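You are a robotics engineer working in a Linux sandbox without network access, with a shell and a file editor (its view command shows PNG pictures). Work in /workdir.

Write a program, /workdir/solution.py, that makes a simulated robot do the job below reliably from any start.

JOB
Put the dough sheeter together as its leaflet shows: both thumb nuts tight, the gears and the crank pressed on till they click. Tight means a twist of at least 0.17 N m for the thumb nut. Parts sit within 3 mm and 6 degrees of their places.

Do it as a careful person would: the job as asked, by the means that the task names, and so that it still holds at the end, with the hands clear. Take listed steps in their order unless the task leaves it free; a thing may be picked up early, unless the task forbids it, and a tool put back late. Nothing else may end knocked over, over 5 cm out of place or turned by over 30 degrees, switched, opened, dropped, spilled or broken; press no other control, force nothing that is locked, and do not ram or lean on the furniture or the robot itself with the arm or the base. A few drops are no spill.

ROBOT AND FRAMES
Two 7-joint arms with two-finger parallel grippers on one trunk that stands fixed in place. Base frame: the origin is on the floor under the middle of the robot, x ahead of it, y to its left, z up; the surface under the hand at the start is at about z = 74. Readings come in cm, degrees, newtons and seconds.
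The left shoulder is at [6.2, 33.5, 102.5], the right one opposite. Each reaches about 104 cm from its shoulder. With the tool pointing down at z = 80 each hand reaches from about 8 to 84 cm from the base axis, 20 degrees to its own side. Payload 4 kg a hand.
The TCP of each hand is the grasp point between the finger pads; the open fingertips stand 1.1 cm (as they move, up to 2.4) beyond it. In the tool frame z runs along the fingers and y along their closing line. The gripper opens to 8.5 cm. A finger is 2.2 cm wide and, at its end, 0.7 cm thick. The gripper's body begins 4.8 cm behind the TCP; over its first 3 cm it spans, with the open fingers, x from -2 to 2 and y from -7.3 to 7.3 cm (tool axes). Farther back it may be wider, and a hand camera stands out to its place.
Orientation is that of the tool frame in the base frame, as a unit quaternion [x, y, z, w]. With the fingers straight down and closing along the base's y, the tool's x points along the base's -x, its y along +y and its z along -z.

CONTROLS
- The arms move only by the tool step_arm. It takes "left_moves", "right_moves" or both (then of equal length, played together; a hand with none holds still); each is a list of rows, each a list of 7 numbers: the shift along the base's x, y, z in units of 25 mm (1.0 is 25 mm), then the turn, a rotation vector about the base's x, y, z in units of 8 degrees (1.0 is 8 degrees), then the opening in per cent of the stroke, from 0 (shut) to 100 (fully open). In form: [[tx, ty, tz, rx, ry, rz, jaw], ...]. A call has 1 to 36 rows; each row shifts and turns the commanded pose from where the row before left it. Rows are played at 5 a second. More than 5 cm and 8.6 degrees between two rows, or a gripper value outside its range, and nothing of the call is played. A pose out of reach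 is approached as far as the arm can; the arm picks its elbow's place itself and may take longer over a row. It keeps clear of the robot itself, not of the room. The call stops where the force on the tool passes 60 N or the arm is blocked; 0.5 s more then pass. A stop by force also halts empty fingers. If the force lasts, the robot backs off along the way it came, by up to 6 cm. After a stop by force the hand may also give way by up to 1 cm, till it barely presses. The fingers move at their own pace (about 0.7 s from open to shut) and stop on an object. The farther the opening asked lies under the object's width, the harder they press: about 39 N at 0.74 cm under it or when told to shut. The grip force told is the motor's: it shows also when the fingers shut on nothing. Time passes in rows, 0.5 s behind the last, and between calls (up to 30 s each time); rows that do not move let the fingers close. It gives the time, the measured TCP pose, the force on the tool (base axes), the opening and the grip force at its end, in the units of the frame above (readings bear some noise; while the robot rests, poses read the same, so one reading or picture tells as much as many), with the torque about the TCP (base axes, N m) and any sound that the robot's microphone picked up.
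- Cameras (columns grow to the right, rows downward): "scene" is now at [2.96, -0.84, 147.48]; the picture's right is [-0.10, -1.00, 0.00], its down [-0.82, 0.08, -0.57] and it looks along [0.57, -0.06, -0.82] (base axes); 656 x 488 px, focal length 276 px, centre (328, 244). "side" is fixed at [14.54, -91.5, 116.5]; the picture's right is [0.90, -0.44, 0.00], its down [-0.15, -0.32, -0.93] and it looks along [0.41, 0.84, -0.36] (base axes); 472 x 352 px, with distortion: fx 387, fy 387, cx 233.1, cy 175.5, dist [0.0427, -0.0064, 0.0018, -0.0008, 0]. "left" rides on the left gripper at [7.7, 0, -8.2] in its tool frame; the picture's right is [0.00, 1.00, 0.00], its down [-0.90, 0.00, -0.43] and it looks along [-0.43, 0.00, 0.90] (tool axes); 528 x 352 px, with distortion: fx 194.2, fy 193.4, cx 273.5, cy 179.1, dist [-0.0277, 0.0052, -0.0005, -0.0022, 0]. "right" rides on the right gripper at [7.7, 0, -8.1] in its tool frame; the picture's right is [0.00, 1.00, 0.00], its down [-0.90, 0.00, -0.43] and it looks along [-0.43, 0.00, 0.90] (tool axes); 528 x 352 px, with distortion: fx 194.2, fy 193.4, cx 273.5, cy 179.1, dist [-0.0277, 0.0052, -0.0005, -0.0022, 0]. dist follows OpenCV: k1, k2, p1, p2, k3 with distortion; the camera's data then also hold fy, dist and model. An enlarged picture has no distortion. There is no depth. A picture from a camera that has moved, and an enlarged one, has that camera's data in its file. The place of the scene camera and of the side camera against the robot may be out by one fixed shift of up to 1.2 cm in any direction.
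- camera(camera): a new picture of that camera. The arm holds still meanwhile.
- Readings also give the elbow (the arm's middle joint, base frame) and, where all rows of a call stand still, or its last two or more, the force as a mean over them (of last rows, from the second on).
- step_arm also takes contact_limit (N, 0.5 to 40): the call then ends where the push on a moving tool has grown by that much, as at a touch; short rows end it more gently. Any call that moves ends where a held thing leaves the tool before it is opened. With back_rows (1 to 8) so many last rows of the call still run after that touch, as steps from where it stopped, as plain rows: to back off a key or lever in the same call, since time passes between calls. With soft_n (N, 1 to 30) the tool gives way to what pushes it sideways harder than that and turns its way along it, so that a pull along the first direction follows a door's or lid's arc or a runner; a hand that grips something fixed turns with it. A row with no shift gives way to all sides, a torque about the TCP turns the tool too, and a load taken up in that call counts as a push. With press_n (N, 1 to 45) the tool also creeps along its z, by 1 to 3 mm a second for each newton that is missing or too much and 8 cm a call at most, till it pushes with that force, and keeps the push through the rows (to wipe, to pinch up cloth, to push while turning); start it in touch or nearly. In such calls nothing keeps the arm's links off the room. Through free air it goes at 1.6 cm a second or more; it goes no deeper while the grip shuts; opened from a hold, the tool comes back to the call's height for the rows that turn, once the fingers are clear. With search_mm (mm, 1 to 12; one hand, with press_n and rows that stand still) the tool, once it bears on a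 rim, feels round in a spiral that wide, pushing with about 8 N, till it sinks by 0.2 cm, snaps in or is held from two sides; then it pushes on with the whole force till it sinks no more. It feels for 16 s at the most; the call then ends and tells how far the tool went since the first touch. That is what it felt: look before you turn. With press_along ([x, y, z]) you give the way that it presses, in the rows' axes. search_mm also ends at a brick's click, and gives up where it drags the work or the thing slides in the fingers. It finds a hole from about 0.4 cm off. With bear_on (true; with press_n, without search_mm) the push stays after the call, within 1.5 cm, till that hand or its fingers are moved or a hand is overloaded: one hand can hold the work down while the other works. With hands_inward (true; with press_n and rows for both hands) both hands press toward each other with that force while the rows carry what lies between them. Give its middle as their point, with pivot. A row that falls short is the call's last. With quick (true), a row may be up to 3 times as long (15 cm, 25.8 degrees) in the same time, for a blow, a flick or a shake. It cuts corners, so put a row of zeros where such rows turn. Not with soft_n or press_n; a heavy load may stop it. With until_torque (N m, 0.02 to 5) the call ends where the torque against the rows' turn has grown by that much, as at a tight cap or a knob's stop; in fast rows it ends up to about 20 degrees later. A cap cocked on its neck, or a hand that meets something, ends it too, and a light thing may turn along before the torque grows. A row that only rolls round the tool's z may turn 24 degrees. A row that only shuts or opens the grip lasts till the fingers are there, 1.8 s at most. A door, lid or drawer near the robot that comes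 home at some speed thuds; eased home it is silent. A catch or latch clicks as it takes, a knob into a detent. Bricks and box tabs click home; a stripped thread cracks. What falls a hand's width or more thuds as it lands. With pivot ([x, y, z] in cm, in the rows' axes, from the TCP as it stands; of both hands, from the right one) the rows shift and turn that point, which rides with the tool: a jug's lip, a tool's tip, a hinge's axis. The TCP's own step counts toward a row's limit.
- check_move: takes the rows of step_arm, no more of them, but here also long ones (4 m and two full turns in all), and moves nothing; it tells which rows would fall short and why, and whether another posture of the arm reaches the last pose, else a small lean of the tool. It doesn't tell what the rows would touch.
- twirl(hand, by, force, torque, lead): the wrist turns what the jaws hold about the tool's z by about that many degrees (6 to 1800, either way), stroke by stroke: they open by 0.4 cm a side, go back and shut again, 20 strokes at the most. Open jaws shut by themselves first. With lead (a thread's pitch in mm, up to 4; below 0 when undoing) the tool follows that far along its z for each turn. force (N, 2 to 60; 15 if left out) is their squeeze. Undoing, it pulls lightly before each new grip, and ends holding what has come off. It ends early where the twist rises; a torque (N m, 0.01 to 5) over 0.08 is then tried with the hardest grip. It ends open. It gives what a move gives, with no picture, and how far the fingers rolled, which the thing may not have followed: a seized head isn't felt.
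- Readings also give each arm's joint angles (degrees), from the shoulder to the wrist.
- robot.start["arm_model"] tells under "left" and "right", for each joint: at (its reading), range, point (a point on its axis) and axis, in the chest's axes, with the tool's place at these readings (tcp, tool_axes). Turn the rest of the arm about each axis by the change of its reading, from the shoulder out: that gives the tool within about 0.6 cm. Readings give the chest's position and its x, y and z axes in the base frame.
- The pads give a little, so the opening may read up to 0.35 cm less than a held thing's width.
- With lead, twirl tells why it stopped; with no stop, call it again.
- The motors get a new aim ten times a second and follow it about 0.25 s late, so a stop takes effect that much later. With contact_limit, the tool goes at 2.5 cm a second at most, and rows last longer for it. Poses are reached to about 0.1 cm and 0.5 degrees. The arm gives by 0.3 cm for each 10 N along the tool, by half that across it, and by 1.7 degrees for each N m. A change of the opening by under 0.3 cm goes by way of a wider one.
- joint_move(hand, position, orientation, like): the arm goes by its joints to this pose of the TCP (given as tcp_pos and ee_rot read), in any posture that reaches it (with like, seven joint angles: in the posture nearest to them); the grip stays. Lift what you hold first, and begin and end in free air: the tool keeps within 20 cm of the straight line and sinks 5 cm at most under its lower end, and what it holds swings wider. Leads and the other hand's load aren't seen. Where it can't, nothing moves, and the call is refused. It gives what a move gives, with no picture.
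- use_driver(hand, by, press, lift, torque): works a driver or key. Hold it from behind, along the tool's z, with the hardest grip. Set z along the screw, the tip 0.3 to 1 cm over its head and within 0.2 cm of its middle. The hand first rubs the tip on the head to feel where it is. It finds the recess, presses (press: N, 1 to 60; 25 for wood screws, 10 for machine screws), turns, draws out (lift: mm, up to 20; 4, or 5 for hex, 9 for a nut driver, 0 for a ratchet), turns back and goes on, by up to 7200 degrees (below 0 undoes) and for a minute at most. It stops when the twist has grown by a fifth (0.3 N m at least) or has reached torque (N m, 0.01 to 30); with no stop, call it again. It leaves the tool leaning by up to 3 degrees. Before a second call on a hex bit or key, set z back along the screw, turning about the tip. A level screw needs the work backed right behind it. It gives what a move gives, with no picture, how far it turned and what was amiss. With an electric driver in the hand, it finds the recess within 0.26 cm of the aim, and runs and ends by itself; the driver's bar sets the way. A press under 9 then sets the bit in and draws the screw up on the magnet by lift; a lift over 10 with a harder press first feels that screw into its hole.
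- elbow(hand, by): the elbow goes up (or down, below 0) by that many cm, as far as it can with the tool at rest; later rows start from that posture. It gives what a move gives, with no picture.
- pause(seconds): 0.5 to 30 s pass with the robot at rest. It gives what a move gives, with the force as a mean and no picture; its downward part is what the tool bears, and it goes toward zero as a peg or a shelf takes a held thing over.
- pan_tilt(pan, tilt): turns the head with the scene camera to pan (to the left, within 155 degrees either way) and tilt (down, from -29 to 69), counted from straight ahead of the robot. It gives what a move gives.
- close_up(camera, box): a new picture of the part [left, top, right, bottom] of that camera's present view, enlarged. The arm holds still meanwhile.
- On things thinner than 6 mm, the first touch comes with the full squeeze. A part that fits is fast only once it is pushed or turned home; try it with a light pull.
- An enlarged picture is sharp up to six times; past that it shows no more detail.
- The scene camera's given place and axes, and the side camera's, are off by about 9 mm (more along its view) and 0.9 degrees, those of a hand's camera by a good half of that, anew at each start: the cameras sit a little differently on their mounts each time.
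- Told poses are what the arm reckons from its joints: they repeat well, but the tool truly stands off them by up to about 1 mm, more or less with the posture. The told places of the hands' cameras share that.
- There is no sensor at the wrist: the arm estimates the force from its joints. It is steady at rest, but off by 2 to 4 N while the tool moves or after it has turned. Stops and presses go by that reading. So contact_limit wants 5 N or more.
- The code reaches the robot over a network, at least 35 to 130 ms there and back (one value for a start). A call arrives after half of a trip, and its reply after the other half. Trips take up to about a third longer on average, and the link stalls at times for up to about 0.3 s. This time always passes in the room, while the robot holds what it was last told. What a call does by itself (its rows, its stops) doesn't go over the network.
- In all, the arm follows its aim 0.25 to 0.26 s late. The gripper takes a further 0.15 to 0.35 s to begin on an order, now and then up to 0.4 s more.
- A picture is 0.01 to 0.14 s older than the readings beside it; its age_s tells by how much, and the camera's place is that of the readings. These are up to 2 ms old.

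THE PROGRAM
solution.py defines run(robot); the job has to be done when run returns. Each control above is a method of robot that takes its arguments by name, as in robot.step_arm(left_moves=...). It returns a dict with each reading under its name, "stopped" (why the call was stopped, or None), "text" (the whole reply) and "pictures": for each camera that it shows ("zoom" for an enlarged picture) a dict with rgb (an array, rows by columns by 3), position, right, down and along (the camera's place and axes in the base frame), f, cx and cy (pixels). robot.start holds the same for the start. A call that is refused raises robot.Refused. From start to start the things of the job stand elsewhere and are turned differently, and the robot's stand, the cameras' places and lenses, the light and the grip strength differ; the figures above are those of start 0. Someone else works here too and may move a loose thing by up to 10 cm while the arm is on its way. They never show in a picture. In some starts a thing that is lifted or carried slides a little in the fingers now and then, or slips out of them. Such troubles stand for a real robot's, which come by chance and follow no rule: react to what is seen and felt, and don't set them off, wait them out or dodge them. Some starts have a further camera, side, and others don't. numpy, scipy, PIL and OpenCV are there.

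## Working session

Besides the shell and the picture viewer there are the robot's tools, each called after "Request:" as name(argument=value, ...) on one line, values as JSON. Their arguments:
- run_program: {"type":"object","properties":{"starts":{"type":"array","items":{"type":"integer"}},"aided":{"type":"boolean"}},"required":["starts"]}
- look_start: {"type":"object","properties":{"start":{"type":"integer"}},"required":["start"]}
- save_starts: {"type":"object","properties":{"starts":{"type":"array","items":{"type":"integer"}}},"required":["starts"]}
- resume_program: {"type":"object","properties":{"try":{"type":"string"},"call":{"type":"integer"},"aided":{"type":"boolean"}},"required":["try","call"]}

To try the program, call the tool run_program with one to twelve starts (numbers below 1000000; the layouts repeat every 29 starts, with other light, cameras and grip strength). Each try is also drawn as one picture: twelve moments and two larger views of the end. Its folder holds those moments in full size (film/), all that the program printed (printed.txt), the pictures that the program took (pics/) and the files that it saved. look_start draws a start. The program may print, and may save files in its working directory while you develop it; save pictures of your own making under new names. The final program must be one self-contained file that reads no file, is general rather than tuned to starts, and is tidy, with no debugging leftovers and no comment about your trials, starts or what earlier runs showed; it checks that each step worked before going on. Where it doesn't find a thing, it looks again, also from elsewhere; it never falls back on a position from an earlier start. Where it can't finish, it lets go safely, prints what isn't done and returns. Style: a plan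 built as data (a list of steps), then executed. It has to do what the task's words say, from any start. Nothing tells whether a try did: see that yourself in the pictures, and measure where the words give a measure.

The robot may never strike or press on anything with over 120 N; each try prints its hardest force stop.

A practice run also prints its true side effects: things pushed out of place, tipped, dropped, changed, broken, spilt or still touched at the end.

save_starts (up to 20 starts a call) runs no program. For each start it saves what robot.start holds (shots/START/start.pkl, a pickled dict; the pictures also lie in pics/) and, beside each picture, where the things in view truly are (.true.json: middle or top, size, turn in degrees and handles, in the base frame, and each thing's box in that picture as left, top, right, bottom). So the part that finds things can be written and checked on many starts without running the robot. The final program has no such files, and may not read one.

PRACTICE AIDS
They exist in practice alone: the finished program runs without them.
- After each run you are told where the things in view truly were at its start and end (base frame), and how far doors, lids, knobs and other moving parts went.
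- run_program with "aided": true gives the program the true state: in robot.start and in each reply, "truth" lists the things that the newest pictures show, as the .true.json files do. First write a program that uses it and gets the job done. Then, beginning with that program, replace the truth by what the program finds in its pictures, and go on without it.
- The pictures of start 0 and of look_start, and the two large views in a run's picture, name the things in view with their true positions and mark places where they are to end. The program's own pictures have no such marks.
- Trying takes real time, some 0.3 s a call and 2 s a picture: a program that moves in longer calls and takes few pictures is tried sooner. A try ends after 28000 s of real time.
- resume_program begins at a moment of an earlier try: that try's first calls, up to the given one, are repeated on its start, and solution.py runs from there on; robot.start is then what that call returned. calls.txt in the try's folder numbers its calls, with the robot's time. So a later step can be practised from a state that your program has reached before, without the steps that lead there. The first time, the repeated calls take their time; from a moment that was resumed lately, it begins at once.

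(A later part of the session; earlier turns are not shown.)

```bash
cd /workdir && cat src/20_parts.py src/60_route.py
```

```text
# ---------------------------------------------------------------------------
# The things on the table
# ---------------------------------------------------------------------------
# A part's axes are those of the frame once it is fitted: x along the rollers
# toward the gears, z up.

TABLE = 74.0


@dataclass
class Grip:
    """Where the pads may take a part: about a point, closing along an axis."""
    point: tuple
    axis: np.ndarray
    width: float
    depths: tuple           # how far the fingertips may go past the point, best first
    cost: float = 0.0


@dataclass(eq=False)
class Kind:
    name: str
    shape: Shape
    colour: str = None
    painted: int = None     # so many of the first solids have that colour (None: all)
    count: int = 1
    ups: tuple = (Z,)       # which of its directions may point up when it lies still
    wobble: float = 1.0     # by what angle it may be tipped from that
    symmetries: tuple = (np.eye(4),)
    grips: tuple = ()
    racked: float = 0.0     # how high its rack holds it
    phases: tuple = (np.eye(4),)    # turns that change its look, but not how it lies
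    swing: float = 360      # within what angle it may be turned on the table
    offside: tuple = (0, 0)     # how far from the working area it is looked for
    tip: Shape = None       # what tells its one end from the other
    slant: float = 0.0      # how far a camera has to look along its x to see that


@dataclass(eq=False)
class Thing:
    kind: Kind
    pose: np.ndarray
    seat: np.ndarray = None     # its pose in the frame, once it is fitted
    way: np.ndarray = None      # the way to draw it out, if it sticks short of its seat
    studied: bool = False       # it has just been seen from close by

    @property
    def middle(self):
        return apply(self.pose, self.kind.shape.middle)

    @property
    def loose(self):
        """Whether it is a part that still has to be fitted."""
        return bool(self.kind.grips) and self.seat is None


def about(axis, count):
    return [turn(axis * 360 * k / count) for k in range(count)]


def spare_grips(axis, width, *points):
    """Grips for a part that has fallen where the usual ones are of no use."""
    return [Grip(point, axis, width, (0.55,), 6) for point in points]


def frame_shape():
    def cheek(outline):
        return prism(0, (9.2, 10.4), outline)

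    def flank(z):
        return np.interp(z, (1.45, 14.6), (6.1, 4.0)), z

    prong = [cheek([(0.45, 6.5), flank(6.5), flank(6.8), (0.75, 6.8)]),
             cheek([(0.75, 6.8), flank(6.8), flank(8.2), (0.92, 8.2), (0.75, 7.8)]),
             cheek([(1.25, 8.2), flank(8.2), flank(14.6), (1.425, 14.6), (1.25, 14.2)]),
             box((4.72, 9.2), (3.32, 4.89), (7.86, 8.58)),
             box((4.72, 6.48), (4.89, 8.78), (7.86, 8.58))]
    end = mirrored(1, prong) + [cheek(both_sides([flank(1.45), flank(6.5)])),
                                box((8.2, 8.38), 1.3, (1.45, 2.2))]
    base = [rounded((-11.2, 13.6), 6.2, (0, 1.45), 0.25), box((10.6, 13.39), 3.26, (1.45, 4.0)),
            box((10.6, 10.75), 3.09, (4.0, 4.92)), box((13.21, 13.39), 3.09, (4.0, 4.92)),
            *mirrored(1, [box(8.38, (1.3, 1.46), (1.45, 2.2)),
                          box((10.6, 13.39), (3.09, 3.26), (4.0, 4.92))])]
    pins = [lathe(2, (9.8, -2.7), [(14.6, 0.39), (15.48, 0.39), (15.72, 0.25)], 16),
            lathe(2, (9.8, 2.7), [(14.6, 0.39), (17.9, 0.39)], 16),
            *mirrored(1, [lathe(2, (5.6, 6), [(8.58, 0.293), (9.4, 0.293), (9.62, 0.15)], 16)])]
    return Shape(mirrored(0, end) + base + mirrored(0, pins), spacing=0.4)


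def roller_kind(name, colour, seat, collar=(), stub=(), contrast=1.0):
    body = [lathe(0, (0, 0), [(-8.7, 1.9), (-8.6, 2), (8.6, 2), (8.7, 1.9)]),
            lathe(0, (0, 0), [(-10.8, 0.6), (-10.7, 0.7), (11.1, 0.7)], 16), *collar]
    tip = [lathe(0, (0, 0), [(11.1, seat), (12.33, seat), (12.43, seat - 0.1)], 16), *stub]
    return Kind(name, Shape(body + tip, contrast=contrast), colour, 1, symmetries=about(X, 36), racked=0.5,
                tip=Shape(tip, bulk=body),
                grips=[Grip((x, 0, 0), Y, 4.0, (1.4, 0.9), abs(x)) for x in (0.2, 2, -2)])


def gear_kind(name, colour, bore):
    """The face whose bore is chamfered goes onto the shaft first."""
    tooth = prism(0, 0.6, both_sides([(0.2, 1.98), (0.105, 2.22)]))
    solids = [lathe(0, (0, 0), [(-0.6, 2), (0.6, 2)], 40)] + [apply(way, tooth) for way in about(X, 20)]
    rims = [rim(0, (0, 0), 0.6, bore), rim(0, (0, 0), -0.6, bore + 0.15, -1)]
    return Kind(name, Shape(solids, rims, contrast=0.72), colour, ups=(Z, X, -X), symmetries=about(X, 20),
                racked=0.3, phases=about(X, 80)[:4], tip=Shape([], rims, solids), slant=0.3,
                grips=[Grip((x, 0, 0), Y, 4.44, (0.8, 0.5), cost)
                       for x, cost in ((0.45, 0), (0.7, 1), (0, 0.3), (-0.45, 0.3))]
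                + spare_grips(X, 1.2, (0, 0, 1.4)))


FRAME = Kind("frame", frame_shape(), "cream", 32)
SCRAPER = Kind(
    "scraper",
    Shape([prism(0, 8, both_sides([(1.1, 0), (1.1, 0.82), (0.38, 1.12)])),
           prism(0, 8, both_sides([(0.38, 1.12), (0.38, 2.95), (0.08, 3.6)]))], contrast=0.85),
    "green", ups=(Z, (0, 0.947, -0.32)), symmetries=about(Z, 2),
    grips=[Grip((x, 0, 2.2), Y, 0.76, (0.75, 0.35), x / 3) for x in (0, 2, 4)]
    + [Grip((x, 0.85, 0.53), Z, 1.1, (0.33,), 4) for x in (4.5, -4.5)])
STEEL_ROLLER = roller_kind("steel roller", None, 0.6, [lathe(0, (0, 0), [(-9.13, 0.94), (9.13, 0.94)], 16)],
                           [lathe(0, (0, 0), [(12.43, 0.4), (14.8, 0.4), (14.9, 0.3)], 16)], contrast=0.75)
BLUE_ROLLER = roller_kind("blue roller", "blue", 0.5)
BLOCK = Kind(
    "bearing block",
    Shape([prism(0, 1, both_sides([(1.02, 0), (1.2, 0.35), (1.2, 2.56)]))] + mirrored(1, [
        prism(0, 1, [(0.45, 2.56), (1.2, 2.56), (1.2, 2.87), (0.74, 2.87)]),
        prism(0, 1, [(0.74, 2.87), (1.2, 2.87), (1.2, 3.67), (0.92, 3.67), (0.74, 3.33)]),
        *mirrored(0, [prism(1, (1, 1.6), [(0.82, 0), (1, 0), (1, 3.67), (0.645, 3.67), (0.645, 0.35)])])])),
    "yellow", count=2, ups=(Z, X, Y, -Z), symmetries=about(Z, 2),
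    grips=[Grip((0, 0, 2.2), X, 2.0, (0.8, 0.4)), Grip((0, 0, 1.8), Y, 3.2, (0.8, 0.4, 0), 2)]
    + spare_grips(X, 2.0, (0, 1, 0.6), (0, 1, 3.1)) + spare_grips(Y, 3.2, (0.5, 0, 0.6), (0.5, 0, 3.1))
    + spare_grips(Z, 3.67, (0, 0, 1.835), (0.4, 0.9, 1.835), (-0.4, 0.9, 1.835)))
SHELF = Kind(
    "feed shelf",
    Shape([box(7.955, 3.47, (0, 0.257))]
          + mirrored(0, [prism(0, (7.955, 8.18), both_sides([(3.47, 0), (3.47, 1.23), (2.73, 2)]))]),
          [rim(2, (x, 0), z, 0.39, way) for x in (5.6, -5.6) for z, way in ((0.257, 1), (0, -1))]),
    count=2, ups=(Z, -Z), symmetries=about(Z, 2),
    grips=[Grip((8.07, y, 1.2), X, 0.23, (0.7, 0.35, 0), abs(y)) for y in (0, 0.6, -0.6, 1.2, -1.2)]
    + [Grip((x, 0, 0.13), Y, 6.94, (1,), 5 + x) for x in (1, 6)] + spare_grips(Z, 0.26, (0, 2.7, 0.13)))
CAP = Kind(
    "bearing cap",
    Shape([box(1, 3.6, (2.36, 3)), box(0.57, 1.16, (0, 2.36)), box(0.97, 0.95, (3, 4.38))],
          [rim(2, (0, y), z, 0.46, way) for y in (2.7, -2.7) for z, way in ((3, 1), (2.36, -1))]),
    "red", count=2, ups=(Z, (0, 0.695, 0.719), X, -Z, (0, 0.48, -0.88)), symmetries=about(Z, 2), racked=0.6,
    grips=[Grip((0, 0, 3.2), X, 2.0, (0.75, 0.35)), Grip((0, 0, 2.68), Y, 7.2, (0.6, 0.1, -0.2), 2),
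           Grip((0, 0, 3.95), Y, 1.9, (0.7, 0), 3)]
    + spare_grips(X, 2.0, (0, 2.8, 2.68)) + spare_grips(Z, 0.64, (0, 2.8, 2.68))
    + spare_grips(X, 1.14, (0, 0, 0.7)) + spare_grips(Y, 2.32, (0, 0, 0.7)))
TIE_BAR = Kind(
    "tie bar",
    Shape([rounded(4.5, 0.88, (0.3, 2.25), 0.42), box(10.87, 0.98, (0, 0.78))],
          [rim(2, (x, 0), z, 0.46, way) for x in (9.8, -9.8) for z, way in ((0.78, 1), (0, -1))]),
    "black", 1, ups=(Z, Y, -Z), symmetries=about(Z, 2),
    grips=[Grip((x, 0, 1.4), Y, 1.76, (0.45, 0.15), x / 2) for x in (0, 2.5)]
    + [Grip((-3.3, 0, 1.125), Z, 2.25, (0.6,), 4), Grip((-4, 0, 0.4), Y, 1.96, (0.7,), 4)]
    + spare_grips(Z, 0.78, (-6.5, 0, 0.39)) + spare_grips(Y, 1.96, (-7, 0, 0.75)))
NUT = Kind(
    "thumb nut",
    Shape([lathe(2, (0, 0), [(0.51, 1.1), (0.61, 1.2), (1.82, 1.2), (1.92, 1.1)]),
           lathe(2, (0, 0), [(0, 0.77), (0.51, 0.77)], 16)],
          [rim(2, (0, 0), 1.92, 0.43), rim(2, (0, 0), 0, 0.43, -1)]),
    "black", 1, count=2, ups=(Z, X, -Z), symmetries=about(Z, 24),
    grips=[Grip((0, 0, 1.3), Y, 2.4, (0.4,)), Grip((0, 0, 0.85), Y, 2.4, (0.1,), 3),
           Grip((0, 0, 0.96), Z, 1.92, (0.55, -0.25), 6)])
BRASS_GEAR = gear_kind("brass gear", "yellow", 0.63)
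BLACK_GEAR = gear_kind("black gear", "black", 0.53)
GUARD = Kind(
    "gear guard",
    Shape([box((0.69, 0.94), 2.88, (3.9, 10.1)), box(0.94, 2.88, (10.1, 10.34)),
           rounded(0.49, 1.5, (10.11, 12.39), 0.28),
           *mirrored(1, [box((-0.94, 0.69), (2.63, 2.88), (0, 10.1)),
                         box((0.69, 0.94), (0.56, 2.88), (0, 3.9))])]),
    "red", ups=(Z, X, -X, Y),
    grips=[Grip((0.4, 0, 11.4), Y, 3.0, (0.8, 0.4)), Grip((0, 0, 11.4), X, 0.98, (0.8, 0.4), 0.5),
           Grip((0, 0, 8.5), Y, 5.76, (0.6, 0, -0.3), 2),
           *[Grip((-0.2, y, z), Y, 0.25, (0.6, 0.2), 4) for y in (2.755, -2.755) for z in (4, 7)]])
CRANK = Kind(
    "crank",
    Shape([lathe(0, (5, 0), [(2.13, 0.58), (2.65, 1), (5.38, 1), (5.65, 0.89), (5.76, 0.62)]),
           lathe(0, (0, 0), [(0, 1), (1.67, 1)]),
           prism(0, (1.67, 2.13), [(y, side * z) for side in (1, -1) for y, z in
                                   ((-0.57, 0.76), (-0.17, 0.92), (4.85, 0.92), (5.77, 0.5))])],
          [rim(0, (0, 0), 0, 0.6, -1)]),
    "black", 1, ups=(Z, -Z),
    grips=[Grip((4.1, 5, 0), Y, 2.0, (0.65, 0.3)), Grip((1.9, 2.5, 0), X, 0.46, (0.7, 0.4, 0), 3)]
    + spare_grips(Y, 2.0, (0.8, 0, 0)) + spare_grips(X, 2.13, (1.065, 0, 0))
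    + spare_grips(Z, 2.0, (0.8, 0, 0), (4.1, 5, 0)))

LEAFLET = Kind(
    "leaflet",
    Shape([apply(shift(z=0.53) @ turn(30 * Y), box((0, 0.2), 21, (0, 30)))],
          bulk=[box((0.5, 16), 21, (0, 0.5))], spacing=0.6), "cream", swing=90, offside=(20, 0))
PASTRY_LEAFLET = replace(LEAFLET, name="pastry leaflet", offside=(10, -120))
BOX_LID = Kind("box lid", Shape([box(8.6, 9.9, (0, 4.8))], bulk=[box(0.5, 4.2, (4.8, 8.2))], spacing=0.5),
               "teal", symmetries=about(Z, 2))
DIVIDERS = Kind(
    "divider rack",
    Shape([box((x - 0.2, x + 0.2), y, (0.5, 3)) for x, y in ((-4.5, 9.2), (-1.5, 9.2), (1.5, 7.5), (4.5, 7.5))],
          bulk=[box(6.3, 6.5, (0, 1.5))], spacing=0.5, contrast=0.75), "yellow")
ROLLER_RACK = Kind(
    "roller rack",
    Shape([box(5.5, 0.78, (0, 0.5))] + mirrored(0, [
        prism(0, (5.5, 7), both_sides([(3.4, 0), (1.75, 1.4)])),
        *mirrored(1, [prism(0, (5.5, 7), [(3.6, 0), (6.2, 0), (6.2, 1.4), (5.25, 1.4)])])])),
    "yellow", symmetries=about(Z, 2))
CAP_RACK = Kind("cap rack", Shape([box(1.5, 4.26, (0, 0.6))] + mirrored(0, [box((1.5, 3.26), 4.26, (0, 2.94))])),
                "yellow", symmetries=about(Z, 2))
GEAR_RACK = Kind(
    "gear rack",
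    Shape([box(3.8, (-8.1, 6.93), (0, 0.34)),
           *[box(2, (y - 0.2, y + 0.2), (0.34, 1.5)) for y in (-0.85, 0.85, 3.95, 5.65)],
           *[box(3.2, (y, y + 0.17), (0.34, 1.2)) for y in (-6.6, -4.37)],
           *mirrored(0, [box((3.03, 3.2), (-6.43, -4.37), (0.34, 1.2))])]), "yellow")

# Where one thing is likely to be, seen from another; the picture has to bear it out.
IN_GEAR_RACK = [shift(0.1, y, 2.52) @ turn(-90 * Z) for y in (0, 4.8)]
HOMES = {(BLACK_GEAR, GEAR_RACK): IN_GEAR_RACK, (BRASS_GEAR, GEAR_RACK): IN_GEAR_RACK,
         (GEAR_RACK, BLACK_GEAR): [way @ inverse(home) for home in IN_GEAR_RACK for way in about(Z, 2)],
         (STEEL_ROLLER, BLUE_ROLLER): [shift(y=y) @ way for y in (7, -7) for way in about(Z, 2)],
         (ROLLER_RACK, BLUE_ROLLER): [shift(0, y, -2.5) for y in (3.5, -3.5)],
         (PASTRY_LEAFLET, DIVIDERS): [way @ shift(7.1, -28.5) for way in about(Z, 2)]}

# In the order in which they are looked for: what is found explains its part of the picture.
KINDS = [LEAFLET, BOX_LID, BLUE_ROLLER, STEEL_ROLLER, GUARD, DIVIDERS, PASTRY_LEAFLET, GEAR_RACK, CAP_RACK,
         ROLLER_RACK, SCRAPER, SHELF, TIE_BAR, CAP, CRANK, BLACK_GEAR, BRASS_GEAR, BLOCK, NUT]


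# ---------------------------------------------------------------------------
# Planning how to carry a part
# ---------------------------------------------------------------------------

CLEAR_HEIGHT = TABLE + 20.5
STAND_OFF = 8
LEAST_GAP = 0.12
STEEPEST_TILT = 76
BLOCKER_COST = 20


@dataclass
class Grasp:
    pose: np.ndarray        # of the tool, in the part's frame
    width: float
    cost: float
    play: float = 0.0       # how much farther the fingers may shut if the part turns square to them


@dataclass
class Berth:
    """Where a part is taken from or brought to: equivalent poses, and the straight way out."""
    poses: list
    way: np.ndarray = field(default_factory=lambda: 3 * Z)
    seated: bool = False    # the part is meant to touch the machine on that way
    costs: np.ndarray = 0.0
    aside: np.ndarray = None    # a step sideways after that way, past what overhangs the seat


@dataclass
class Visit:
    """How a hand calls at a berth. Both paths lead from the berth up into free air."""
    cost: float
    pose: np.ndarray = None
    opening: float = 0.0
    empty: list = None
    loaded: list = None
    blockers: list = field(default_factory=list)


@dataclass
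class Route:
    cost: float
    hand: str
    grasp: Grasp
    visits: list
    second: Grasp = None    # by which the other hand is to take the part over

    @property
    def blockers(self):
        return [thing for visit in self.visits for thing in visit.blockers]


def gap(shape, path, thing, cap=1.0):
    """The least distance, up to cap, between a thing and a shape that goes along a path."""
    other = thing.kind.shape
    path = inverse(thing.pose) @ np.asarray(path).reshape(-1, 4, 4)
    axes, places = path[:, :3, :3], path[:, None, :3, 3]
    near = shape.clearance(((other.middle - places) @ axes)[:, 0], other.radius + 2 * cap) < other.radius + cap
    if not near.any():
        return cap
    axes, places = axes[near], places[near]
    return min(other.clearance((shape.feelers @ axes.swapaxes(1, 2) + places).reshape(-1, 3), cap).min(),
               shape.clearance(((other.feelers - places) @ axes).reshape(-1, 3), cap).min())


def lowest(shape, where):
    return (shape.vertices @ where[2, :3]).min() + where[2, 3]


def between(start, end, stride=2.0, angle=8.0):
    """Poses on the straight way from start (left out) to end."""
    length, turned = distance(start, end)
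    count = max(1, math.ceil(length / stride), math.ceil(turned / angle))
    return [start @ nudge(difference(start, end) * k / count) for k in range(1, count + 1)]


def beyond(path, length):
    """The part of a path that lies at least so far from its first pose."""
    return [where for where in path if distance(path[0], where)[0] > length - 0.01]


def nearest(poses, where):
    return min(poses, key=lambda other: sum(distance(other, where)))


@functools.cache
def grasps(kind):
    found = []
    for grip, pitch in itertools.product(kind.grips, range(-180, 180, 15)):
        level = turn(90 * np.cross(Y, grip.axis)) @ DOWN
        for rank, depth in enumerate(grip.depths):
            tool = pose(grip.point) @ turn(pitch * grip.axis) @ level @ shift(z=depth - fingertip(grip.width))
            if gap(hand_shape(grip.width + 0.1), tool @ shift(z=0.08), Thing(kind, np.eye(4))) > 0.02:
                found += [Grasp(tool @ flip, grip.width, grip.cost + 0.8 * rank) for flip in about(Z, 2)]
    return found


@functools.cache
def skewed_grasps(kind):
    """Grasps in which the pads do not meet the part squarely; they serve to get it out of a corner."""
    found, part = [], Thing(kind, np.eye(4))
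    for grasp, skew in itertools.product(grasps(kind)[::2], 20 * np.array([X, -X, Z, -Z])):
        tool = grasp.pose @ turn_about((0, -np.sign(skew[0]) * grasp.width / 2, fingertip(grasp.width)), skew)
        for play in (0.2, 0.6, 1.0):
            width = round(grasp.width + play, 1)
            if width < STROKE - 0.5 and gap(hand_shape(width), tool, part) > 0:
                found += [Grasp(tool @ flip, width, grasp.cost + 3, play) for flip in about(Z, 2)]
                break
    return found


def climb(hand, tool, load=None):
    """Poses that lead up into free air, leaning outward where the arm's reach asks for it."""
    path = []
    while (min(lowest(fingers_shape(2), tool), lowest(load[0], tool @ load[1]) if load else math.inf)
           < CLEAR_HEIGHT):
        tool = shift(z=2) @ tool
        outward = unit((tool[:3, 3] - apply(MIRROR[hand], SHOULDER)) * [1, 1, 0])
        for _ in range(5):
            if leeway(hand, tool) < 1:
                tool = turn_about(tool[:3, 3], 2 * np.cross(outward, Z)) @ tool
        path.append(tool)
    return path


def retreat(hand, tool):
    """Poses from the tool's own, straight back and then up into free air."""
    back = [tool] + between(tool, tool @ shift(z=-STAND_OFF), 1.4)
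    return back + climb(hand, back[-1])


def strain(hand, tools):
    """The cost of holding the tool so: it rises with tilt, and near the joints' ends."""
    tilt = np.degrees(np.arccos(np.clip(-tools[..., 2, 2], -1, 1)))
    spare, roll = leeway(hand, tools), joints_for(hand, tools)[..., 6]
    cost = (tilt / 22) ** 2 + np.maximum(1 - spare / 20, 0) ** 2 + abs(roll) / 500
    return np.where((spare > 0) & (tilt < STEEPEST_TILT), cost, np.inf)


def visit(hand, kind, grasp, where, berth, things):
    """Work out the paths to and from one pose of a berth, and what they cost."""
    tool, load, failed = where @ grasp.pose, (kind.shape, inverse(grasp.pose)), Visit(math.inf)
    openings = [round(min(grasp.width + extra, STROKE), 1) for extra in (1.5, 0.7)]
    if lowest(hand_shape(openings[1]), tool) < TABLE + 0.15:
        return failed
    things = sorted(things, key=lambda thing: np.linalg.norm(thing.middle - tool[:3, 3]) - thing.kind.shape.radius)
    if any(not thing.loose and gap(hand_shape(openings[1]), tool, thing) < LEAST_GAP for thing in things):
        return failed
    room = [min(gap(hand_shape(opening), tool, thing) for thing in things) for opening in openings]
    opening = openings[int(room[0] < min(0.5, room[1] - 0.1))]
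    empty = retreat(hand, tool)
    if not followable(hand, empty):
        return failed
    best, ways = failed, [[berth.way]]
    if berth.seated:
        ways.append([berth.way, berth.way + berth.aside])
    elif tool[2, 2] > -0.95:
        ways += [[rise * Z - 8 * tool[:3, 2]] for rise in (4, 0)]
    for rank, way in enumerate(ways):
        loaded = [tool]
        for offset in way:
            loaded += between(loaded[-1], pose(offset) @ tool, 1.4)
        loaded += climb(hand, loaded[-1], load)
        if not followable(hand, loaded):
            continue
        carried = np.array(loaded) @ load[1]
        leaning = carried[abs(carried[:, :3, :3] - where[:3, :3]).max((1, 2)) > 1e-3]
        result, least = Visit(0.0, where, opening, empty, loaded), 1.0
        for thing in things:
            space, apart = gap(hand_shape(opening), empty + loaded[1:], thing), gap(kind.shape, where, thing)
            if berth.seated and thing.seat is not None:
                hits = gap(kind.shape, leaning, thing) < 0.3 or (apart > 0.5 and gap(kind.shape, carried, thing) < 0)
            elif berth.seated or apart > 0.6:
                hits = gap(kind.shape, carried, thing) < 0.35
            else:
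                hits = gap(kind.shape, carried[1:], thing) < min(0, apart) - 0.15
            if space >= LEAST_GAP and not hits:
                least = min(least, space)
            elif thing.loose:
                result.blockers.append(thing)
            else:
                break
        else:
            result.cost = 4 * (1 - least) ** 2 + BLOCKER_COST * len(result.blockers) + rank
            best = min(best, result, key=lambda option: option.cost)
            if not result.blockers:
                break
    return best


def best_route(kind, berths, things, hand_costs, choices=None, shunned=()):
    """The cheapest grasp that serves at all the berths, or None; tool poses that are shunned cost more."""
    options, choices = [], choices or grasps(kind)
    tools = [np.array(berth.poses) @ np.array([grasp.pose for grasp in choices])[:, None] for berth in berths]
    extras = [berth.costs + sum(3 * (abs(poses - tool)[..., 2:] < (0.15, 0.5)).all((-1, -2)) for tool in shunned)
              for berth, poses in zip(berths, tools)]
    for hand, hand_cost in hand_costs.items():
        strains = [strain(hand, poses) + extra for poses, extra in zip(tools, extras)]
        options += [(hand_cost + grasp.cost + sum(row.min() for row in rows), hand, grasp, rows)
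                    for grasp, *rows in zip(choices, *strains)]
    best, limit = None, math.inf
    for cost, hand, grasp, rows in sorted(options, key=lambda option: option[0]):
        if cost >= limit:
            break
        visits = []
        for berth, row in zip(berths, rows):
            cost -= row.min()
            chosen = Visit(limit - cost)
            for k in np.argsort(row):
                if row[k] >= chosen.cost - 0.3:
                    break
                option = visit(hand, kind, grasp, berth.poses[k], berth, things)
                option.cost += row[k]
                chosen = min(chosen, option, key=lambda entry: entry.cost)
            if chosen.pose is None:
                break
            cost += chosen.cost
            visits.append(chosen)
        else:
            best, limit = Route(cost, hand, grasp, visits), cost - 0.3
    return best


def meeting(place, holds):
    """The pose in which both hands can hold a part at once, each by its grasp, or None."""
    left, right = (holds[hand].pose for hand in HANDS)
    one, other = left[:3, 2], right[:3, 2]
    if not -0.97 < one @ other < 0.5:
        return None
    where = pose(place, Rotation.align_vectors([-Z, Y], unit([one + other, other - one]))[0].as_matrix())
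    ways = {hand: [where @ grasp.pose @ shift(z=-back) for back in range(0, 13, 3)] for hand, grasp in holds.items()}
    shapes = [hand_shape(round(min(holds[hand].width + 2, STROKE), 1)) for hand in HANDS]
    if all(followable(hand, way) for hand, way in ways.items()) and gap(
            shapes[0], left, Thing(Kind("hand", shapes[1]), right), 1.5) >= 1.5:
        return where
    return None


def escapes(thing, frame, things):
    """Level shifts that a part is free to make and that lead no deeper into the frame, best first."""
    def room(offset):
        return min(gap(thing.kind.shape, pose(offset) @ thing.pose, other, 4.0) for other in things)

    def out(offset):
        x, y, _ = abs(apply(inverse(frame.pose), thing.middle + offset))
        return min(max(x - 6, y), 13)

    offsets = []
    for way in ((frame.pose @ bearing)[:3, 0] for bearing in about(Z, 12)):
        most = next((length for length in range(7) if room((length + 1) * way + 0.2 * Z) < -0.1), 7)
        offsets += [length * way for length in (2, 4, 7) if length <= most]
    return sorted((offset for offset in offsets if out(offset) > out(0) - 0.3),
                  key=lambda offset: -room(offset + 1.5 * Z) - out(offset))


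def shoves(thing, frame, things):
    """Ways to push a part out of a corner with shut fingers, best first, as (hand, first and last tool pose)."""
    def clear(path, obstacles):
        return all(gap(hand_shape(0), path, other) > LEAST_GAP for other in obstacles)

    leans = np.array([frame.pose @ bearing @ turn(tilt * Y) @ roll @ DOWN for tilt in (0, 25, 45, 60, 72)
                      for bearing in about(Z, 12 if tilt else 3) for roll in about(Z, 4)])
    leans[:, :3, 3] = [abs(lean[2, :2]) @ (1.1, 0.7) * Z - fingertip(0) * lean[:3, 2] for lean in leans]
    outline = (apply(thing.pose, thing.kind.shape.feelers) - thing.middle) * (1, 1, 0)
    for push, behind, hand in itertools.product(escapes(thing, frame, things), (1.4, 2.8), HANDS):
        way = unit(push)
        rear = (outline @ way)[np.linalg.norm(np.cross(outline, way), axis=1) < 1.2].min(initial=0)
        tools = pose(thing.middle + (rear - behind) * way - 0.4 * Z) @ leans
        costs = strain(hand, tools)
        for tool in tools[np.argsort(costs)[:np.isfinite(costs).sum()]]:
            if lowest(hand_shape(0), tool) > TABLE + 0.15 and clear(tool, [thing, *things]):
                end = pose(push + (behind - 1.4) * way) @ tool
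                path = retreat(hand, tool)[::-1] + between(tool, end, 1) + retreat(hand, end)
                if followable(hand, path) and clear(path, things):
                    yield hand, tool, end
```

```bash
cd /workdir && ls runs | tail -12; grep -n "STEP 19" -A70 runs/029_start66/log.txt | cut -c1-220 | head -120
```

```text
028_start57
028_start58
028_start59
029_start60
029_start61
029_start62
029_start63
029_start64
029_start65
029_start66
029_start68
030_start66
367:1683.3 STEP 19 call 630 real 2292 cpu 478: stand the gear guard in its pocket
368-1683.3   route gear guard NONE 0.0s
369-1683.3   route gear guard right cost 17.2 w 5.8 tilts [75, 29] open [7.3, 7.3]  0.4s
370-1701.7   #159 settle gear guard 0.66/110 d[ 0.01 -0.04 -0.01  0.03  0.17  0.11] [ 57.77 -45.55  75.98] yaw 109.3 up [-0.97  0.   -0.24] low 0.04 ERR [-0.03 -0.05 -0.02] tilt 104 0.1s
371-1711.1   pick gear guard True w 5.80 0.1s
372-1722.9   #160 track_hold gear guard 0.50/105 d[ 0.01  0.01  0.03  0.05 -0.45 -0.05]  ERR [-0.02 -0.07 -0.01] tilt 0 0.7s
373-1729.9     c642 step_arm right {'contact_limit': 7} [41.37, -35.12, 82.86] F [-0.4, -1.1, -0.9] T [0.19, -0.02, -0.07] w 5.8 stopped in row 16 (right hand): the force on the tool changed by as much as was asked  
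374-1732.9   set_down [ 37.45 -41.92  84.94] 0.8s
375-1732.9   route gear guard right cost 4.0 w 3.0 tilts [15, 15] open [4.5, 4.5]  0.2s
376-1745.1   #161 study gear guard 0.52/(0.55/43 0.53/55) d[-0.03 -0.03 -0.    0.04  0.3   0.33] [ 42.03 -34.06  80.21] yaw 60.2 up [ 0. -0.  1.] low 0.00 ERR [ 0.03 -0.06  0.01] tilt 0 2.3s
377-1745.1   route gear guard right cost 4.0 w 3.0 tilts [15, 15] open [4.5, 4.5]  0.1s
378-1756.7   #162 settle gear guard 0.75/40 d[-0.01 -0.    0.    0.08  0.04 -0.03] [ 42.04 -34.07  80.21] yaw 60.2 up [-0. -0.  1.] low 0.01 ERR [ 0.04 -0.07  0.01] tilt 0 0.0s
379-1766.0   pick gear guard True w 2.99 0.1s
380-1774.6   #163 track_hold gear guard 0.63/35 d[-0.03  0.02 -0.01  0.38  0.17 -0.  ]  ERR [ 0.1   0.02 -0.03] tilt 0 0.6s
381-1774.6   #164 track_frame frame 0.38/271 d[-0.07 -0.05 -0.   -0.19  0.14  0.11]  ERR [0.07 0.03 0.05] tilt 0 0.2s
382-1778.7   #165 track_hold gear guard 0.58/35 d[-0.04 -0.01 -0.01 -0.12  0.28 -0.05]  ERR [0.08 0.01 0.01] tilt 0 0.8s
383-1778.7   #166 track_frame frame 0.38/254 d[-0.    0.01 -0.06 -0.04 -0.05  0.  ]  ERR [ 0.08  0.04 -0.01] tilt 0 0.2s
384-1789.6     c664 step_arm right {'contact_limit': 7} [45.24, -14.14, 91.34] F [2.7, -0.5, 0.4] T [0.01, 0.35, 0.12] w 2.99 stopped in row 2 (right hand): the force on the tool changed by as much as was asked  
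385-1789.6   feel_home tool-goal in frame [ 0.  -0.   0.1] rot [-0.14  0.01  0.08] 0.0s
386-1792.4   #167 track_frame frame 0.44/241 d[-0.02 -0.01  0.03  0.17  0.01 -0.08]  ERR [0.05 0.06 0.02] tilt 0 0.3s
387-1792.4   #168 seat_miss gear guard 0.55/35 d[ 0.01  0.02 -0.05  0.26 -0.14 -0.23] [0.04 0.16] ERR [ 0.02 -0.   -0.03] tilt 0 0.1s
388-1792.4 STEP 20 call 667 real 2381 cpu 486: press the crank on the steel roller
389-1792.4   route crank right cost 1.0 w 2.0 tilts [0, 2] open [3.5, 3.5]  0.1s
390-1801.8   #169 study crank 0.52/(0.53/37 0.64/37) d[-0.   -0.01 -0.12  1.88 -0.28  0.37] [ 53.33 -40.93  75.  ] yaw -62.2 up [-0. -0.  1.] low -0.00  1.8s
391-1801.8   route crank right cost 1.0 w 2.0 tilts [0, 0] open [3.5, 3.5]  0.1s
392-1810.1   #170 settle crank 0.73/32 d[ 0.    0.    0.01 -0.36 -0.18  0.04] [ 53.34 -40.93  75.  ] yaw -62.2 up [ 0.   -0.01  1.  ] low -0.01  0.1s
393-1819.2   pick crank True w 1.96 0.1s
394-1822.7   #171 track_hold crank 0.59/10 d[-0.04  0.01  0.01  0.   -0.12  0.02]   0.7s
395-1822.7   #172 track_frame frame 0.43/98 d[-0.08  0.01 -0.05 -0.02  0.03 -0.1 ]  ERR [ 0.06  0.13 -0.03] tilt 0 0.2s
396-1831.1   #173 track_hold crank 0.57/10 d[-0.   -0.    0.01  0.07 -0.01 -0.04]   0.4s
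397-1831.1   #174 track_frame frame 0.41/28 d[-0.16  0.11  0.06 -0.03 -0.08 -0.8 ]  ERR [0.17 0.3  0.03] tilt 0 0.1s
398-1835.5     c686 step_arm right {'contact_limit': 7} [49.93, -18.6, 82.94] F [1.2, -1.1, -1.1] T [-0.08, 0.17, -0.12] w 1.96 stopped in row 11 (right hand): the force on the tool changed by as much as was asked snap 
399-1835.5   feel_home tool-goal in frame [ 0.2   0.04 -0.03] rot [ 0.02 -0.06  0.48] 0.0s
400-1838.5   #175 track_frame frame 0.45/113 d[ 0.25 -0.07  0.01 -0.04  0.03  0.58]  ERR [0.1  0.05 0.04] tilt 0 0.2s
401-1838.5   #176 seat_miss crank 0.52/28 d[  0.06   0.08   0.   -89.6   -0.35   0.5 ] [0.06 0.64]  0.3s
402-1838.5 STEP 21 call 689 real 2424 cpu 491: see that the shelves and the guard still sit
403-1844.0   #177 track_frame frame 0.50/423 d[ 0.04 -0.08  0.    0.06  0.06  0.24]  ERR [ 0.02 -0.    0.04] tilt 0 0.2s
404-1844.0   #178 seat_miss feed shelf 0.58/95 d[-0.06  0.01  0.04  0.79 -0.28 -0.02] [0.07 0.83] ERR [ 0.16 -0.07  0.02] tilt 0 0.1s
405-1846.6   #179 track_frame frame 0.53/352 d[ 0.02 -0.05  0.03 -0.19 -0.11 -0.13]  ERR [ 0.   -0.01  0.07] tilt 0 0.2s
406-1846.6   #180 seat_miss feed shelf 0.64/85 d[ 0.03 -0.04  0.03  0.22 -0.36 -0.59] [0.06 0.73] ERR [ 0.09 -0.07  0.05] tilt 0 0.1s
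407-1849.0   #181 track_frame frame 0.45/401 d[-0.02  0.03 -0.05  0.08  0.11  0.22]  ERR [ 0.02 -0.01  0.03] tilt 0 0.2s
408-1849.0   #182 seat_miss gear guard 0.50/34 d[-0.01  0.02  0.   -0.11  0.12 -0.15] [0.02 0.22] ERR [ 0.01 -0.06 -0.05] tilt 0 0.1s
409-1849.0 END call 700
410-1853.5 ALL DONE step 21 sim 1854 real 2437 cpu 493
```

```bash
cd /workdir && tail -40 solution.py; cat tools/ov.py; ls runs/030_start66/dbg | tail -20
```

```text
        raise Missing(thing, 'DROP')
    return r
Fitter.pick = _pick2
_print = print
def print(*a, **k):
    if 'file' not in k: log(*a)
    if 'file' in k or not str(a[0]).startswith(('Done', 'NOT DONE', 'Setback')): _print(*a, **k)
def run(robot):
    global _log, _F
    os.makedirs('dbg', exist_ok=True); _log = open('log.txt', 'w'); first = 0; t0 = time.time(); c0 = time.process_time()
    if _G.get('RESUME'):
        first = RESUME[1]; _F = _load('/workdir/runs/%s/dbg/state%d.pkl' % RESUME, robot)
    else: _F = Fitter(robot)
    ok = True
    try:
        for i, step in list(enumerate(PLAN))[first:_G.get('LAST', 99) + 1]:
            _dump(_F, 'dbg/state%d.pkl' % i); log('STEP %d call %d real %.0f cpu %.0f: %s' % (i, getattr(_F.link, 'count', 0), time.time() - t0, time.process_time() - c0, step.text))
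            if i in _G.get('DROP', ()) and step.action is Fitter.fit:
                _drop.update(step=step, rng=np.random.default_rng([i, int(1000 * abs(_F.bench.ground[3][0]))]))
                if _drop['rng'].uniform() > _G.get('CHANCE', 1): _drop['step'] = None
            ok = _F.carry_out(step)
            if not ok: break
        _dump(_F, 'dbg/state%d.pkl' % (i + 1)); log('END call %d' % _F.link.count)
        if i == len(PLAN) - 1 or not ok: _F.stand_down()
    except Exception:
        ok = False; print(traceback.format_exc()[-900:])
    print('ALL DONE' if ok else 'FAILED', 'step', i, 'sim %.0f real %.0f cpu %.0f' % (_F.link.readings['time'], time.time() - t0, time.process_time() - c0))

def _exp(self, step):
    thing = self.bench.loose(GUARD)[0]
    for _ in range(3):
        try: self.inspect(thing); break
        except Missing: pass
    w = Hand.withdraw; Hand.withdraw = lambda s: None if s.held else w(s)
    self.fetch(thing, lambda t: [self.route(t, [])]); h = self.hand
    _dump(_F, 'dbg/state50.pkl'); print('holding at call', self.link.count, h.tool[:3, 3])
    for k in range(14):
        r = h.follow([shift(z=0.3) @ h.aim] * 3); print(k, r[h.name + '_tcp_pos'], r[h.name + '_wrist_force'], r[h.name + '_torque'], h.width, r['stopped'])
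        if k % 4 == 3: self.sight_hold()
PLAN[1:] = [Step('exp', _exp)]; ATTEMPTS = 1; Fitter.stand_down = lambda s: None
import sys,glob,cv2; sys.path.insert(0,'/workdir/tools')
from ortho import pack
d=sorted(glob.glob('/workdir/runs/%s'%sys.argv[1].replace('_','_start')))[-1]
ims=[]; W=528
for a in sys.argv[2:]:
    if a[0]=='w': W=int(a[1:]); continue
    if '_' in a: d=sorted(glob.glob('/workdir/runs/%s'%a.replace('_','_start')))[-1]; continue
    for f in sorted(glob.glob(d+('/dbg/%03d_*.jpg'%int(a) if a.isdigit() else '/dbg/*%s*.jpg'%a))):
        im=cv2.imread(f); k=W/im.shape[1]; ims.append(cv2.resize(im,None,fx=k,fy=k,interpolation=cv2.INTER_AREA))
pack(ims,'a')
009_likeliest.jpg
009_likeliest.pkl
010_study.jpg
010_study.pkl
011_likeliest.jpg
011_likeliest.pkl
012_likeliest.jpg
012_likeliest.pkl
013_study.jpg
013_study.pkl
014_study.jpg
014_study.pkl
015_settle.jpg
015_settle.pkl
016_track_hold.jpg
016_track_hold.pkl
state0.pkl
state1.pkl
state2.pkl
state50.pkl
```

```bash
cd /workdir && cat runs/030_start66/printed.txt | cut -c1-200; grep -n "guard" runs/029_start66/log.txt | cut -c1-210 | head -70; python3 tools/ov.py 030_66 w700 14 15 16
```

```text
holding at call 91 [ 59.92 -34.38  87.49]
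0 [59.87, -34.38, 87.5] [-1.2, 0.3, -6.8] [-0.05, -0.25, 0.12] 2.99 None
1 [59.81, -34.37, 87.53] [-1.6, 1.4, -13.8] [-0.19, -0.2, 0.12] 2.99 None
2 [59.83, -34.37, 87.55] [-2.7, 1.1, -18.3] [-0.19, -0.16, 0.1] 2.99 None
3 [59.81, -34.4, 87.62] [-1.4, 0.7, -22.1] [-0.19, 0.01, 0.12] 2.99 None
4 [59.7, -34.4, 87.8] [-2.4, -1.8, -22.9] [-0.05, -0.18, 0.0] 2.99 None
5 [59.65, -34.4, 89.01] [-4.4, -0.7, -20.9] [-0.21, -0.06, -0.02] 2.99 None
FAILED step 1 sim 194 real 207 cpu 61
16:  64.8   #1 found gear guard [ 60.25 -33.75  80.54] ERR [ 0.35 -0.05 -0.16] tilt 2 1.7s
301:1261.0   route black gear right cost 23.7 w 4.4 tilts [23, 15] open [5.9, 5.9] ['gear guard'] 12.0s
302:1261.0   route gear guard right cost 1.5 w 3.0 tilts [0, 2] open [4.5, 4.5]  0.1s
303:1287.5   #129 study gear guard 0.27/(0.29/40 0.30/56) d[ 0.03 -0.03 -0.23  0.23 -0.39 -0.09] [ 59.91 -33.75  80.43] yaw -94.4 up [-0.03  0.    1.  ] low 0.21 ERR [ 0.01 -0.05 -0.27] tilt 2 3.5s
304:1287.5 Setback (press the black gear on the blue roller): the gear guard is not where it seemed to be
305:1293.2   #130 likeliest gear guard [ 59.96 -33.77  80.67] ERR [ 0.06 -0.07 -0.03] tilt 2
306:1303.0   #131 study gear guard 0.50/(0.65/23 0.49/72) d[ 0.07  0.01 -0.   -0.09 -0.37  0.36] [ 59.98 -33.81  80.67] yaw -93.9 up [-0.02  0.    1.  ] low 0.45 ERR [ 0.08 -0.11 -0.03] tilt 2 3.0s
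307:1303.0   route black gear right cost 23.7 w 4.4 tilts [23, 15] open [5.9, 5.9] ['gear guard'] 11.1s
308:1303.0   route gear guard right cost 1.5 w 3.0 tilts [0, 1] open [4.5, 4.5]  0.1s
309:1322.2   #132 settle gear guard 0.61/51 d[-0.11  0.   -0.   -0.1   0.65 -0.32] [ 59.99 -33.77  80.67] yaw -94.3 up [-0.04 -0.    1.  ] low 0.44 ERR [ 0.09 -0.07 -0.03] tilt 2 0.1s
311:1330.5   pick gear guard None w 0.00 0.1s
312:1330.5 Setback (press the black gear on the blue roller): the gear guard slipped out of the fingers
313:1334.1   #133 likeliest gear guard [ 59.57 -33.91  80.56] ERR [-0.13 -0.21 -0.24] tilt 3
314:1343.2   #134 study gear guard 0.50/(0.51/52 0.53/42) d[  0.31  -0.37   0.26  -2.28   2.74 179.94] [ 59.76 -33.77  80.82] yaw -94.4 up [-0.04  0.04  1.  ] low 0.49 ERR [ 0.06 -0.07  0.02] tilt 3 3.0s
315:1343.2   route black gear right cost 23.8 w 4.4 tilts [23, 15] open [5.9, 5.9] ['gear guard'] 10.9s
316:1343.2   route gear guard right cost 2.3 w 3.0 tilts [0, 3] open [4.5, 4.5]  0.1s
317:1364.5   #135 settle gear guard 0.62/50 d[-0.01 -0.02 -0.01  0.03  0.18  0.28] [ 59.73 -33.78  80.81] yaw -94.1 up [-0.04  0.04  1.  ] low 0.48 ERR [ 0.03 -0.08  0.01] tilt 3 0.1s
319:1372.6   pick gear guard None w 0.00 0.2s
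320:1372.6 Setback (press the black gear on the blue roller): the gear guard slipped out of the fingers
321:1379.3   #136 likeliest gear guard [ 59.48 -33.79  80.91] ERR [-0.02 -0.09  0.01] tilt 5
322:1389.5   #137 study gear guard 0.52/(0.57/54 0.59/34) d[-0.04  0.04  0.04  0.26  0.07  0.2 ] [ 59.49 -33.76  80.95] yaw -93.8 up [-0.04  0.08  1.  ] low 0.52 ERR [-0.01 -0.06  0.05] tilt 5 2.9s
323:1389.5   route black gear right cost 24.1 w 4.4 tilts [23, 15] open [5.9, 5.9] ['gear guard'] 11.7s
324:1389.5   route gear guard right cost 1.5 w 3.0 tilts [0, 5] open [4.5, 4.5]  0.1s
325:1412.7   #138 settle gear guard 0.62/51 d[ 0.03  0.01 -0.02 -0.04  0.17 -0.3 ] [ 59.5  -33.81  80.93] yaw -94.1 up [-0.04  0.08  1.  ] low 0.50 ERR [-0.   -0.11  0.03] tilt 5 0.1s
327:1420.7   pick gear guard None w 0.00 0.1s
328:1420.7 Setback (press the black gear on the blue roller): the gear guard slipped out of the fingers
329:1430.0   #139 likeliest gear guard [ 59.24 -33.77  81.01] ERR [-0.06 -0.07  0.01] tilt 7
330:1442.8   #140 study gear guard 0.45/(0.52/40 0.52/46) d[  0.01  -0.12   0.07   0.02   0.13 179.31] [ 59.34 -33.77  81.1 ] yaw -94.0 up [-0.04  0.11  0.99] low 0.58 ERR [ 0.04 -0.07  0.1 ] tilt 7 25.2s
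331:1442.8   route black gear right cost 23.8 w 4.4 tilts [23, 15] open [5.9, 5.9] ['gear guard'] 11.7s
332:1442.8   route gear guard right cost 2.4 w 3.0 tilts [0, 7] open [4.5, 4.5]  0.1s
333:1487.2   #141 settle gear guard 0.62/50 d[ 0.02 -0.06 -0.03 -0.03  0.17  0.01] [ 59.28 -33.81  81.06] yaw -94.0 up [-0.05  0.11  0.99] low 0.54 ERR [-0.02 -0.11  0.06] tilt 7 0.1s
335:1495.4   pick gear guard None w 0.00 0.2s
336:1495.4 Setback (press the black gear on the blue roller): the gear guard slipped out of the fingers
337:1510.2   #143 likeliest gear guard [ 59.07 -33.66  81.18] ERR [0.07 0.04 0.08] tilt 9
338:1523.8   #144 study gear guard 0.48/(0.52/43 0.51/54) d[ 0.16 -0.02  0.    0.28 -0.24 -0.03] [ 59.02 -33.79  81.17] yaw -94.1 up [-0.05  0.16  0.99] low 0.55 ERR [ 0.02 -0.09  0.07] tilt 9 3.3s
339:1523.8   route black gear right cost 24.0 w 4.4 tilts [23, 15] open [5.9, 5.9] ['gear guard'] 12.4s
340:1523.8   route gear guard right cost 1.6 w 3.0 tilts [0, 10] open [4.5, 4.5]  0.1s
341:1550.4   #145 settle gear guard 0.60/52 d[ 0.03  0.03 -0.01 -0.06  0.14  0.12] [ 59.05 -33.84  81.16] yaw -94.0 up [-0.05  0.16  0.99] low 0.54 ERR [ 0.05 -0.14  0.06] tilt 9 0.1s
343:1557.9   pick gear guard None w 0.00 0.1s
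344:1557.9 Setback (press the black gear on the blue roller): the gear guard slipped out of the fingers
345:1562.7   #146 likeliest gear guard [ 58.29 -33.97  80.35] ERR [-0.51 -0.27 -0.85] tilt 11
346:1576.5   #147 study gear guard 0.52/(0.56/46 0.53/57) d[   0.53   -1.67    0.9     4.52  -16.04 -177.56] [ 58.87 -33.83  81.14] yaw -93.8 up [-0.05  0.18  0.98] low 0.49 ERR [ 0.07 -0.13 -0.06] tilt 11 2.7s
347:1576.5   route black gear right cost 23.7 w 4.4 tilts [23, 15] open [5.9, 5.9] ['gear guard'] 11.7s
348:1576.5   route gear guard right cost 3.2 w 3.0 tilts [15, 16] open [4.5, 4.5]  0.1s
349:1600.2   #148 settle gear guard 0.66/63 d[-0.    0.03  0.01  0.1   0.19 -0.17] [ 58.89 -33.85  81.15] yaw -93.9 up [-0.05  0.18  0.98] low 0.49 ERR [ 0.09 -0.15 -0.05] tilt 11 0.1s
351:1608.2   pick gear guard None w 0.00 0.1s
352:1608.2 Setback (press the black gear on the blue roller): the gear guard slipped out of the fingers
353:1627.7   #150 likeliest gear guard [ 57.48 -44.22  76.32] ERR [-0.32  1.28  0.32] tilt 104
354:1644.3   #151 study gear guard 0.47/(0.49/104 0.62/103) d[-1.15 -0.91  1.63 -9.44 13.7  -0.32] [ 57.82 -45.55  76.  ] yaw 109.7 up [-0.97  0.   -0.24] low 0.08 ERR [ 0.02 -0.05 -0.  ] tilt 104 2.9s
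367:1683.3 STEP 19 call 630 real 2292 cpu 478: stand the gear guard in its pocket
368:1683.3   route gear guard NONE 0.0s
369:1683.3   route gear guard right cost 17.2 w 5.8 tilts [75, 29] open [7.3, 7.3]  0.4s
370:1701.7   #159 settle gear guard 0.66/110 d[ 0.01 -0.04 -0.01  0.03  0.17  0.11] [ 57.77 -45.55  75.98] yaw 109.3 up [-0.97  0.   -0.24] low 0.04 ERR [-0.03 -0.05 -0.02] tilt 104 0.1s
371:1711.1   pick gear guard True w 5.80 0.1s
372:1722.9   #160 track_hold gear guard 0.50/105 d[ 0.01  0.01  0.03  0.05 -0.45 -0.05]  ERR [-0.02 -0.07 -0.01] tilt 0 0.7s
375:1732.9   route gear guard right cost 4.0 w 3.0 tilts [15, 15] open [4.5, 4.5]  0.2s
376:1745.1   #161 study gear guard 0.52/(0.55/43 0.53/55) d[-0.03 -0.03 -0.    0.04  0.3   0.33] [ 42.03 -34.06  80.21] yaw 60.2 up [ 0. -0.  1.] low 0.00 ERR [ 0.03 -0.06  0.01] tilt 0 2.3s
377:1745.1   route gear guard right cost 4.0 w 3.0 tilts [15, 15] open [4.5, 4.5]  0.1s
378:1756.7   #162 settle gear guard 0.75/40 d[-0.01 -0.    0.    0.08  0.04 -0.03] [ 42.04 -34.07  80.21] yaw 60.2 up [-0. -0.  1.] low 0.01 ERR [ 0.04 -0.07  0.01] tilt 0 0.0s
379:1766.0   pick gear guard True w 2.99 0.1s
380:1774.6   #163 track_hold gear guard 0.63/35 d[-0.03  0.02 -0.01  0.38  0.17 -0.  ]  ERR [ 0.1   0.02 -0.03] tilt 0 0.6s
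382:1778.7   #165 track_hold gear guard 0.58/35 d[-0.04 -0.01 -0.01 -0.12  0.28 -0.05]  ERR [0.08 0.01 0.01] tilt 0 0.8s
387:1792.4   #168 seat_miss gear guard 0.55/35 d[ 0.01  0.02 -0.05  0.26 -0.14 -0.23] [0.04 0.16] ERR [ 0.02 -0.   -0.03] tilt 0 0.1s
402:1838.5 STEP 21 call 689 real 2424 cpu 491: see that the shelves and the guard still sit
408:1849.0   #182 seat_miss gear guard 0.50/34 d[-0.01  0.02  0.   -0.11  0.12 -0.15] [0.02 0.22] ERR [ 0.01 -0.06 -0.05] tilt 0 0.1s
```

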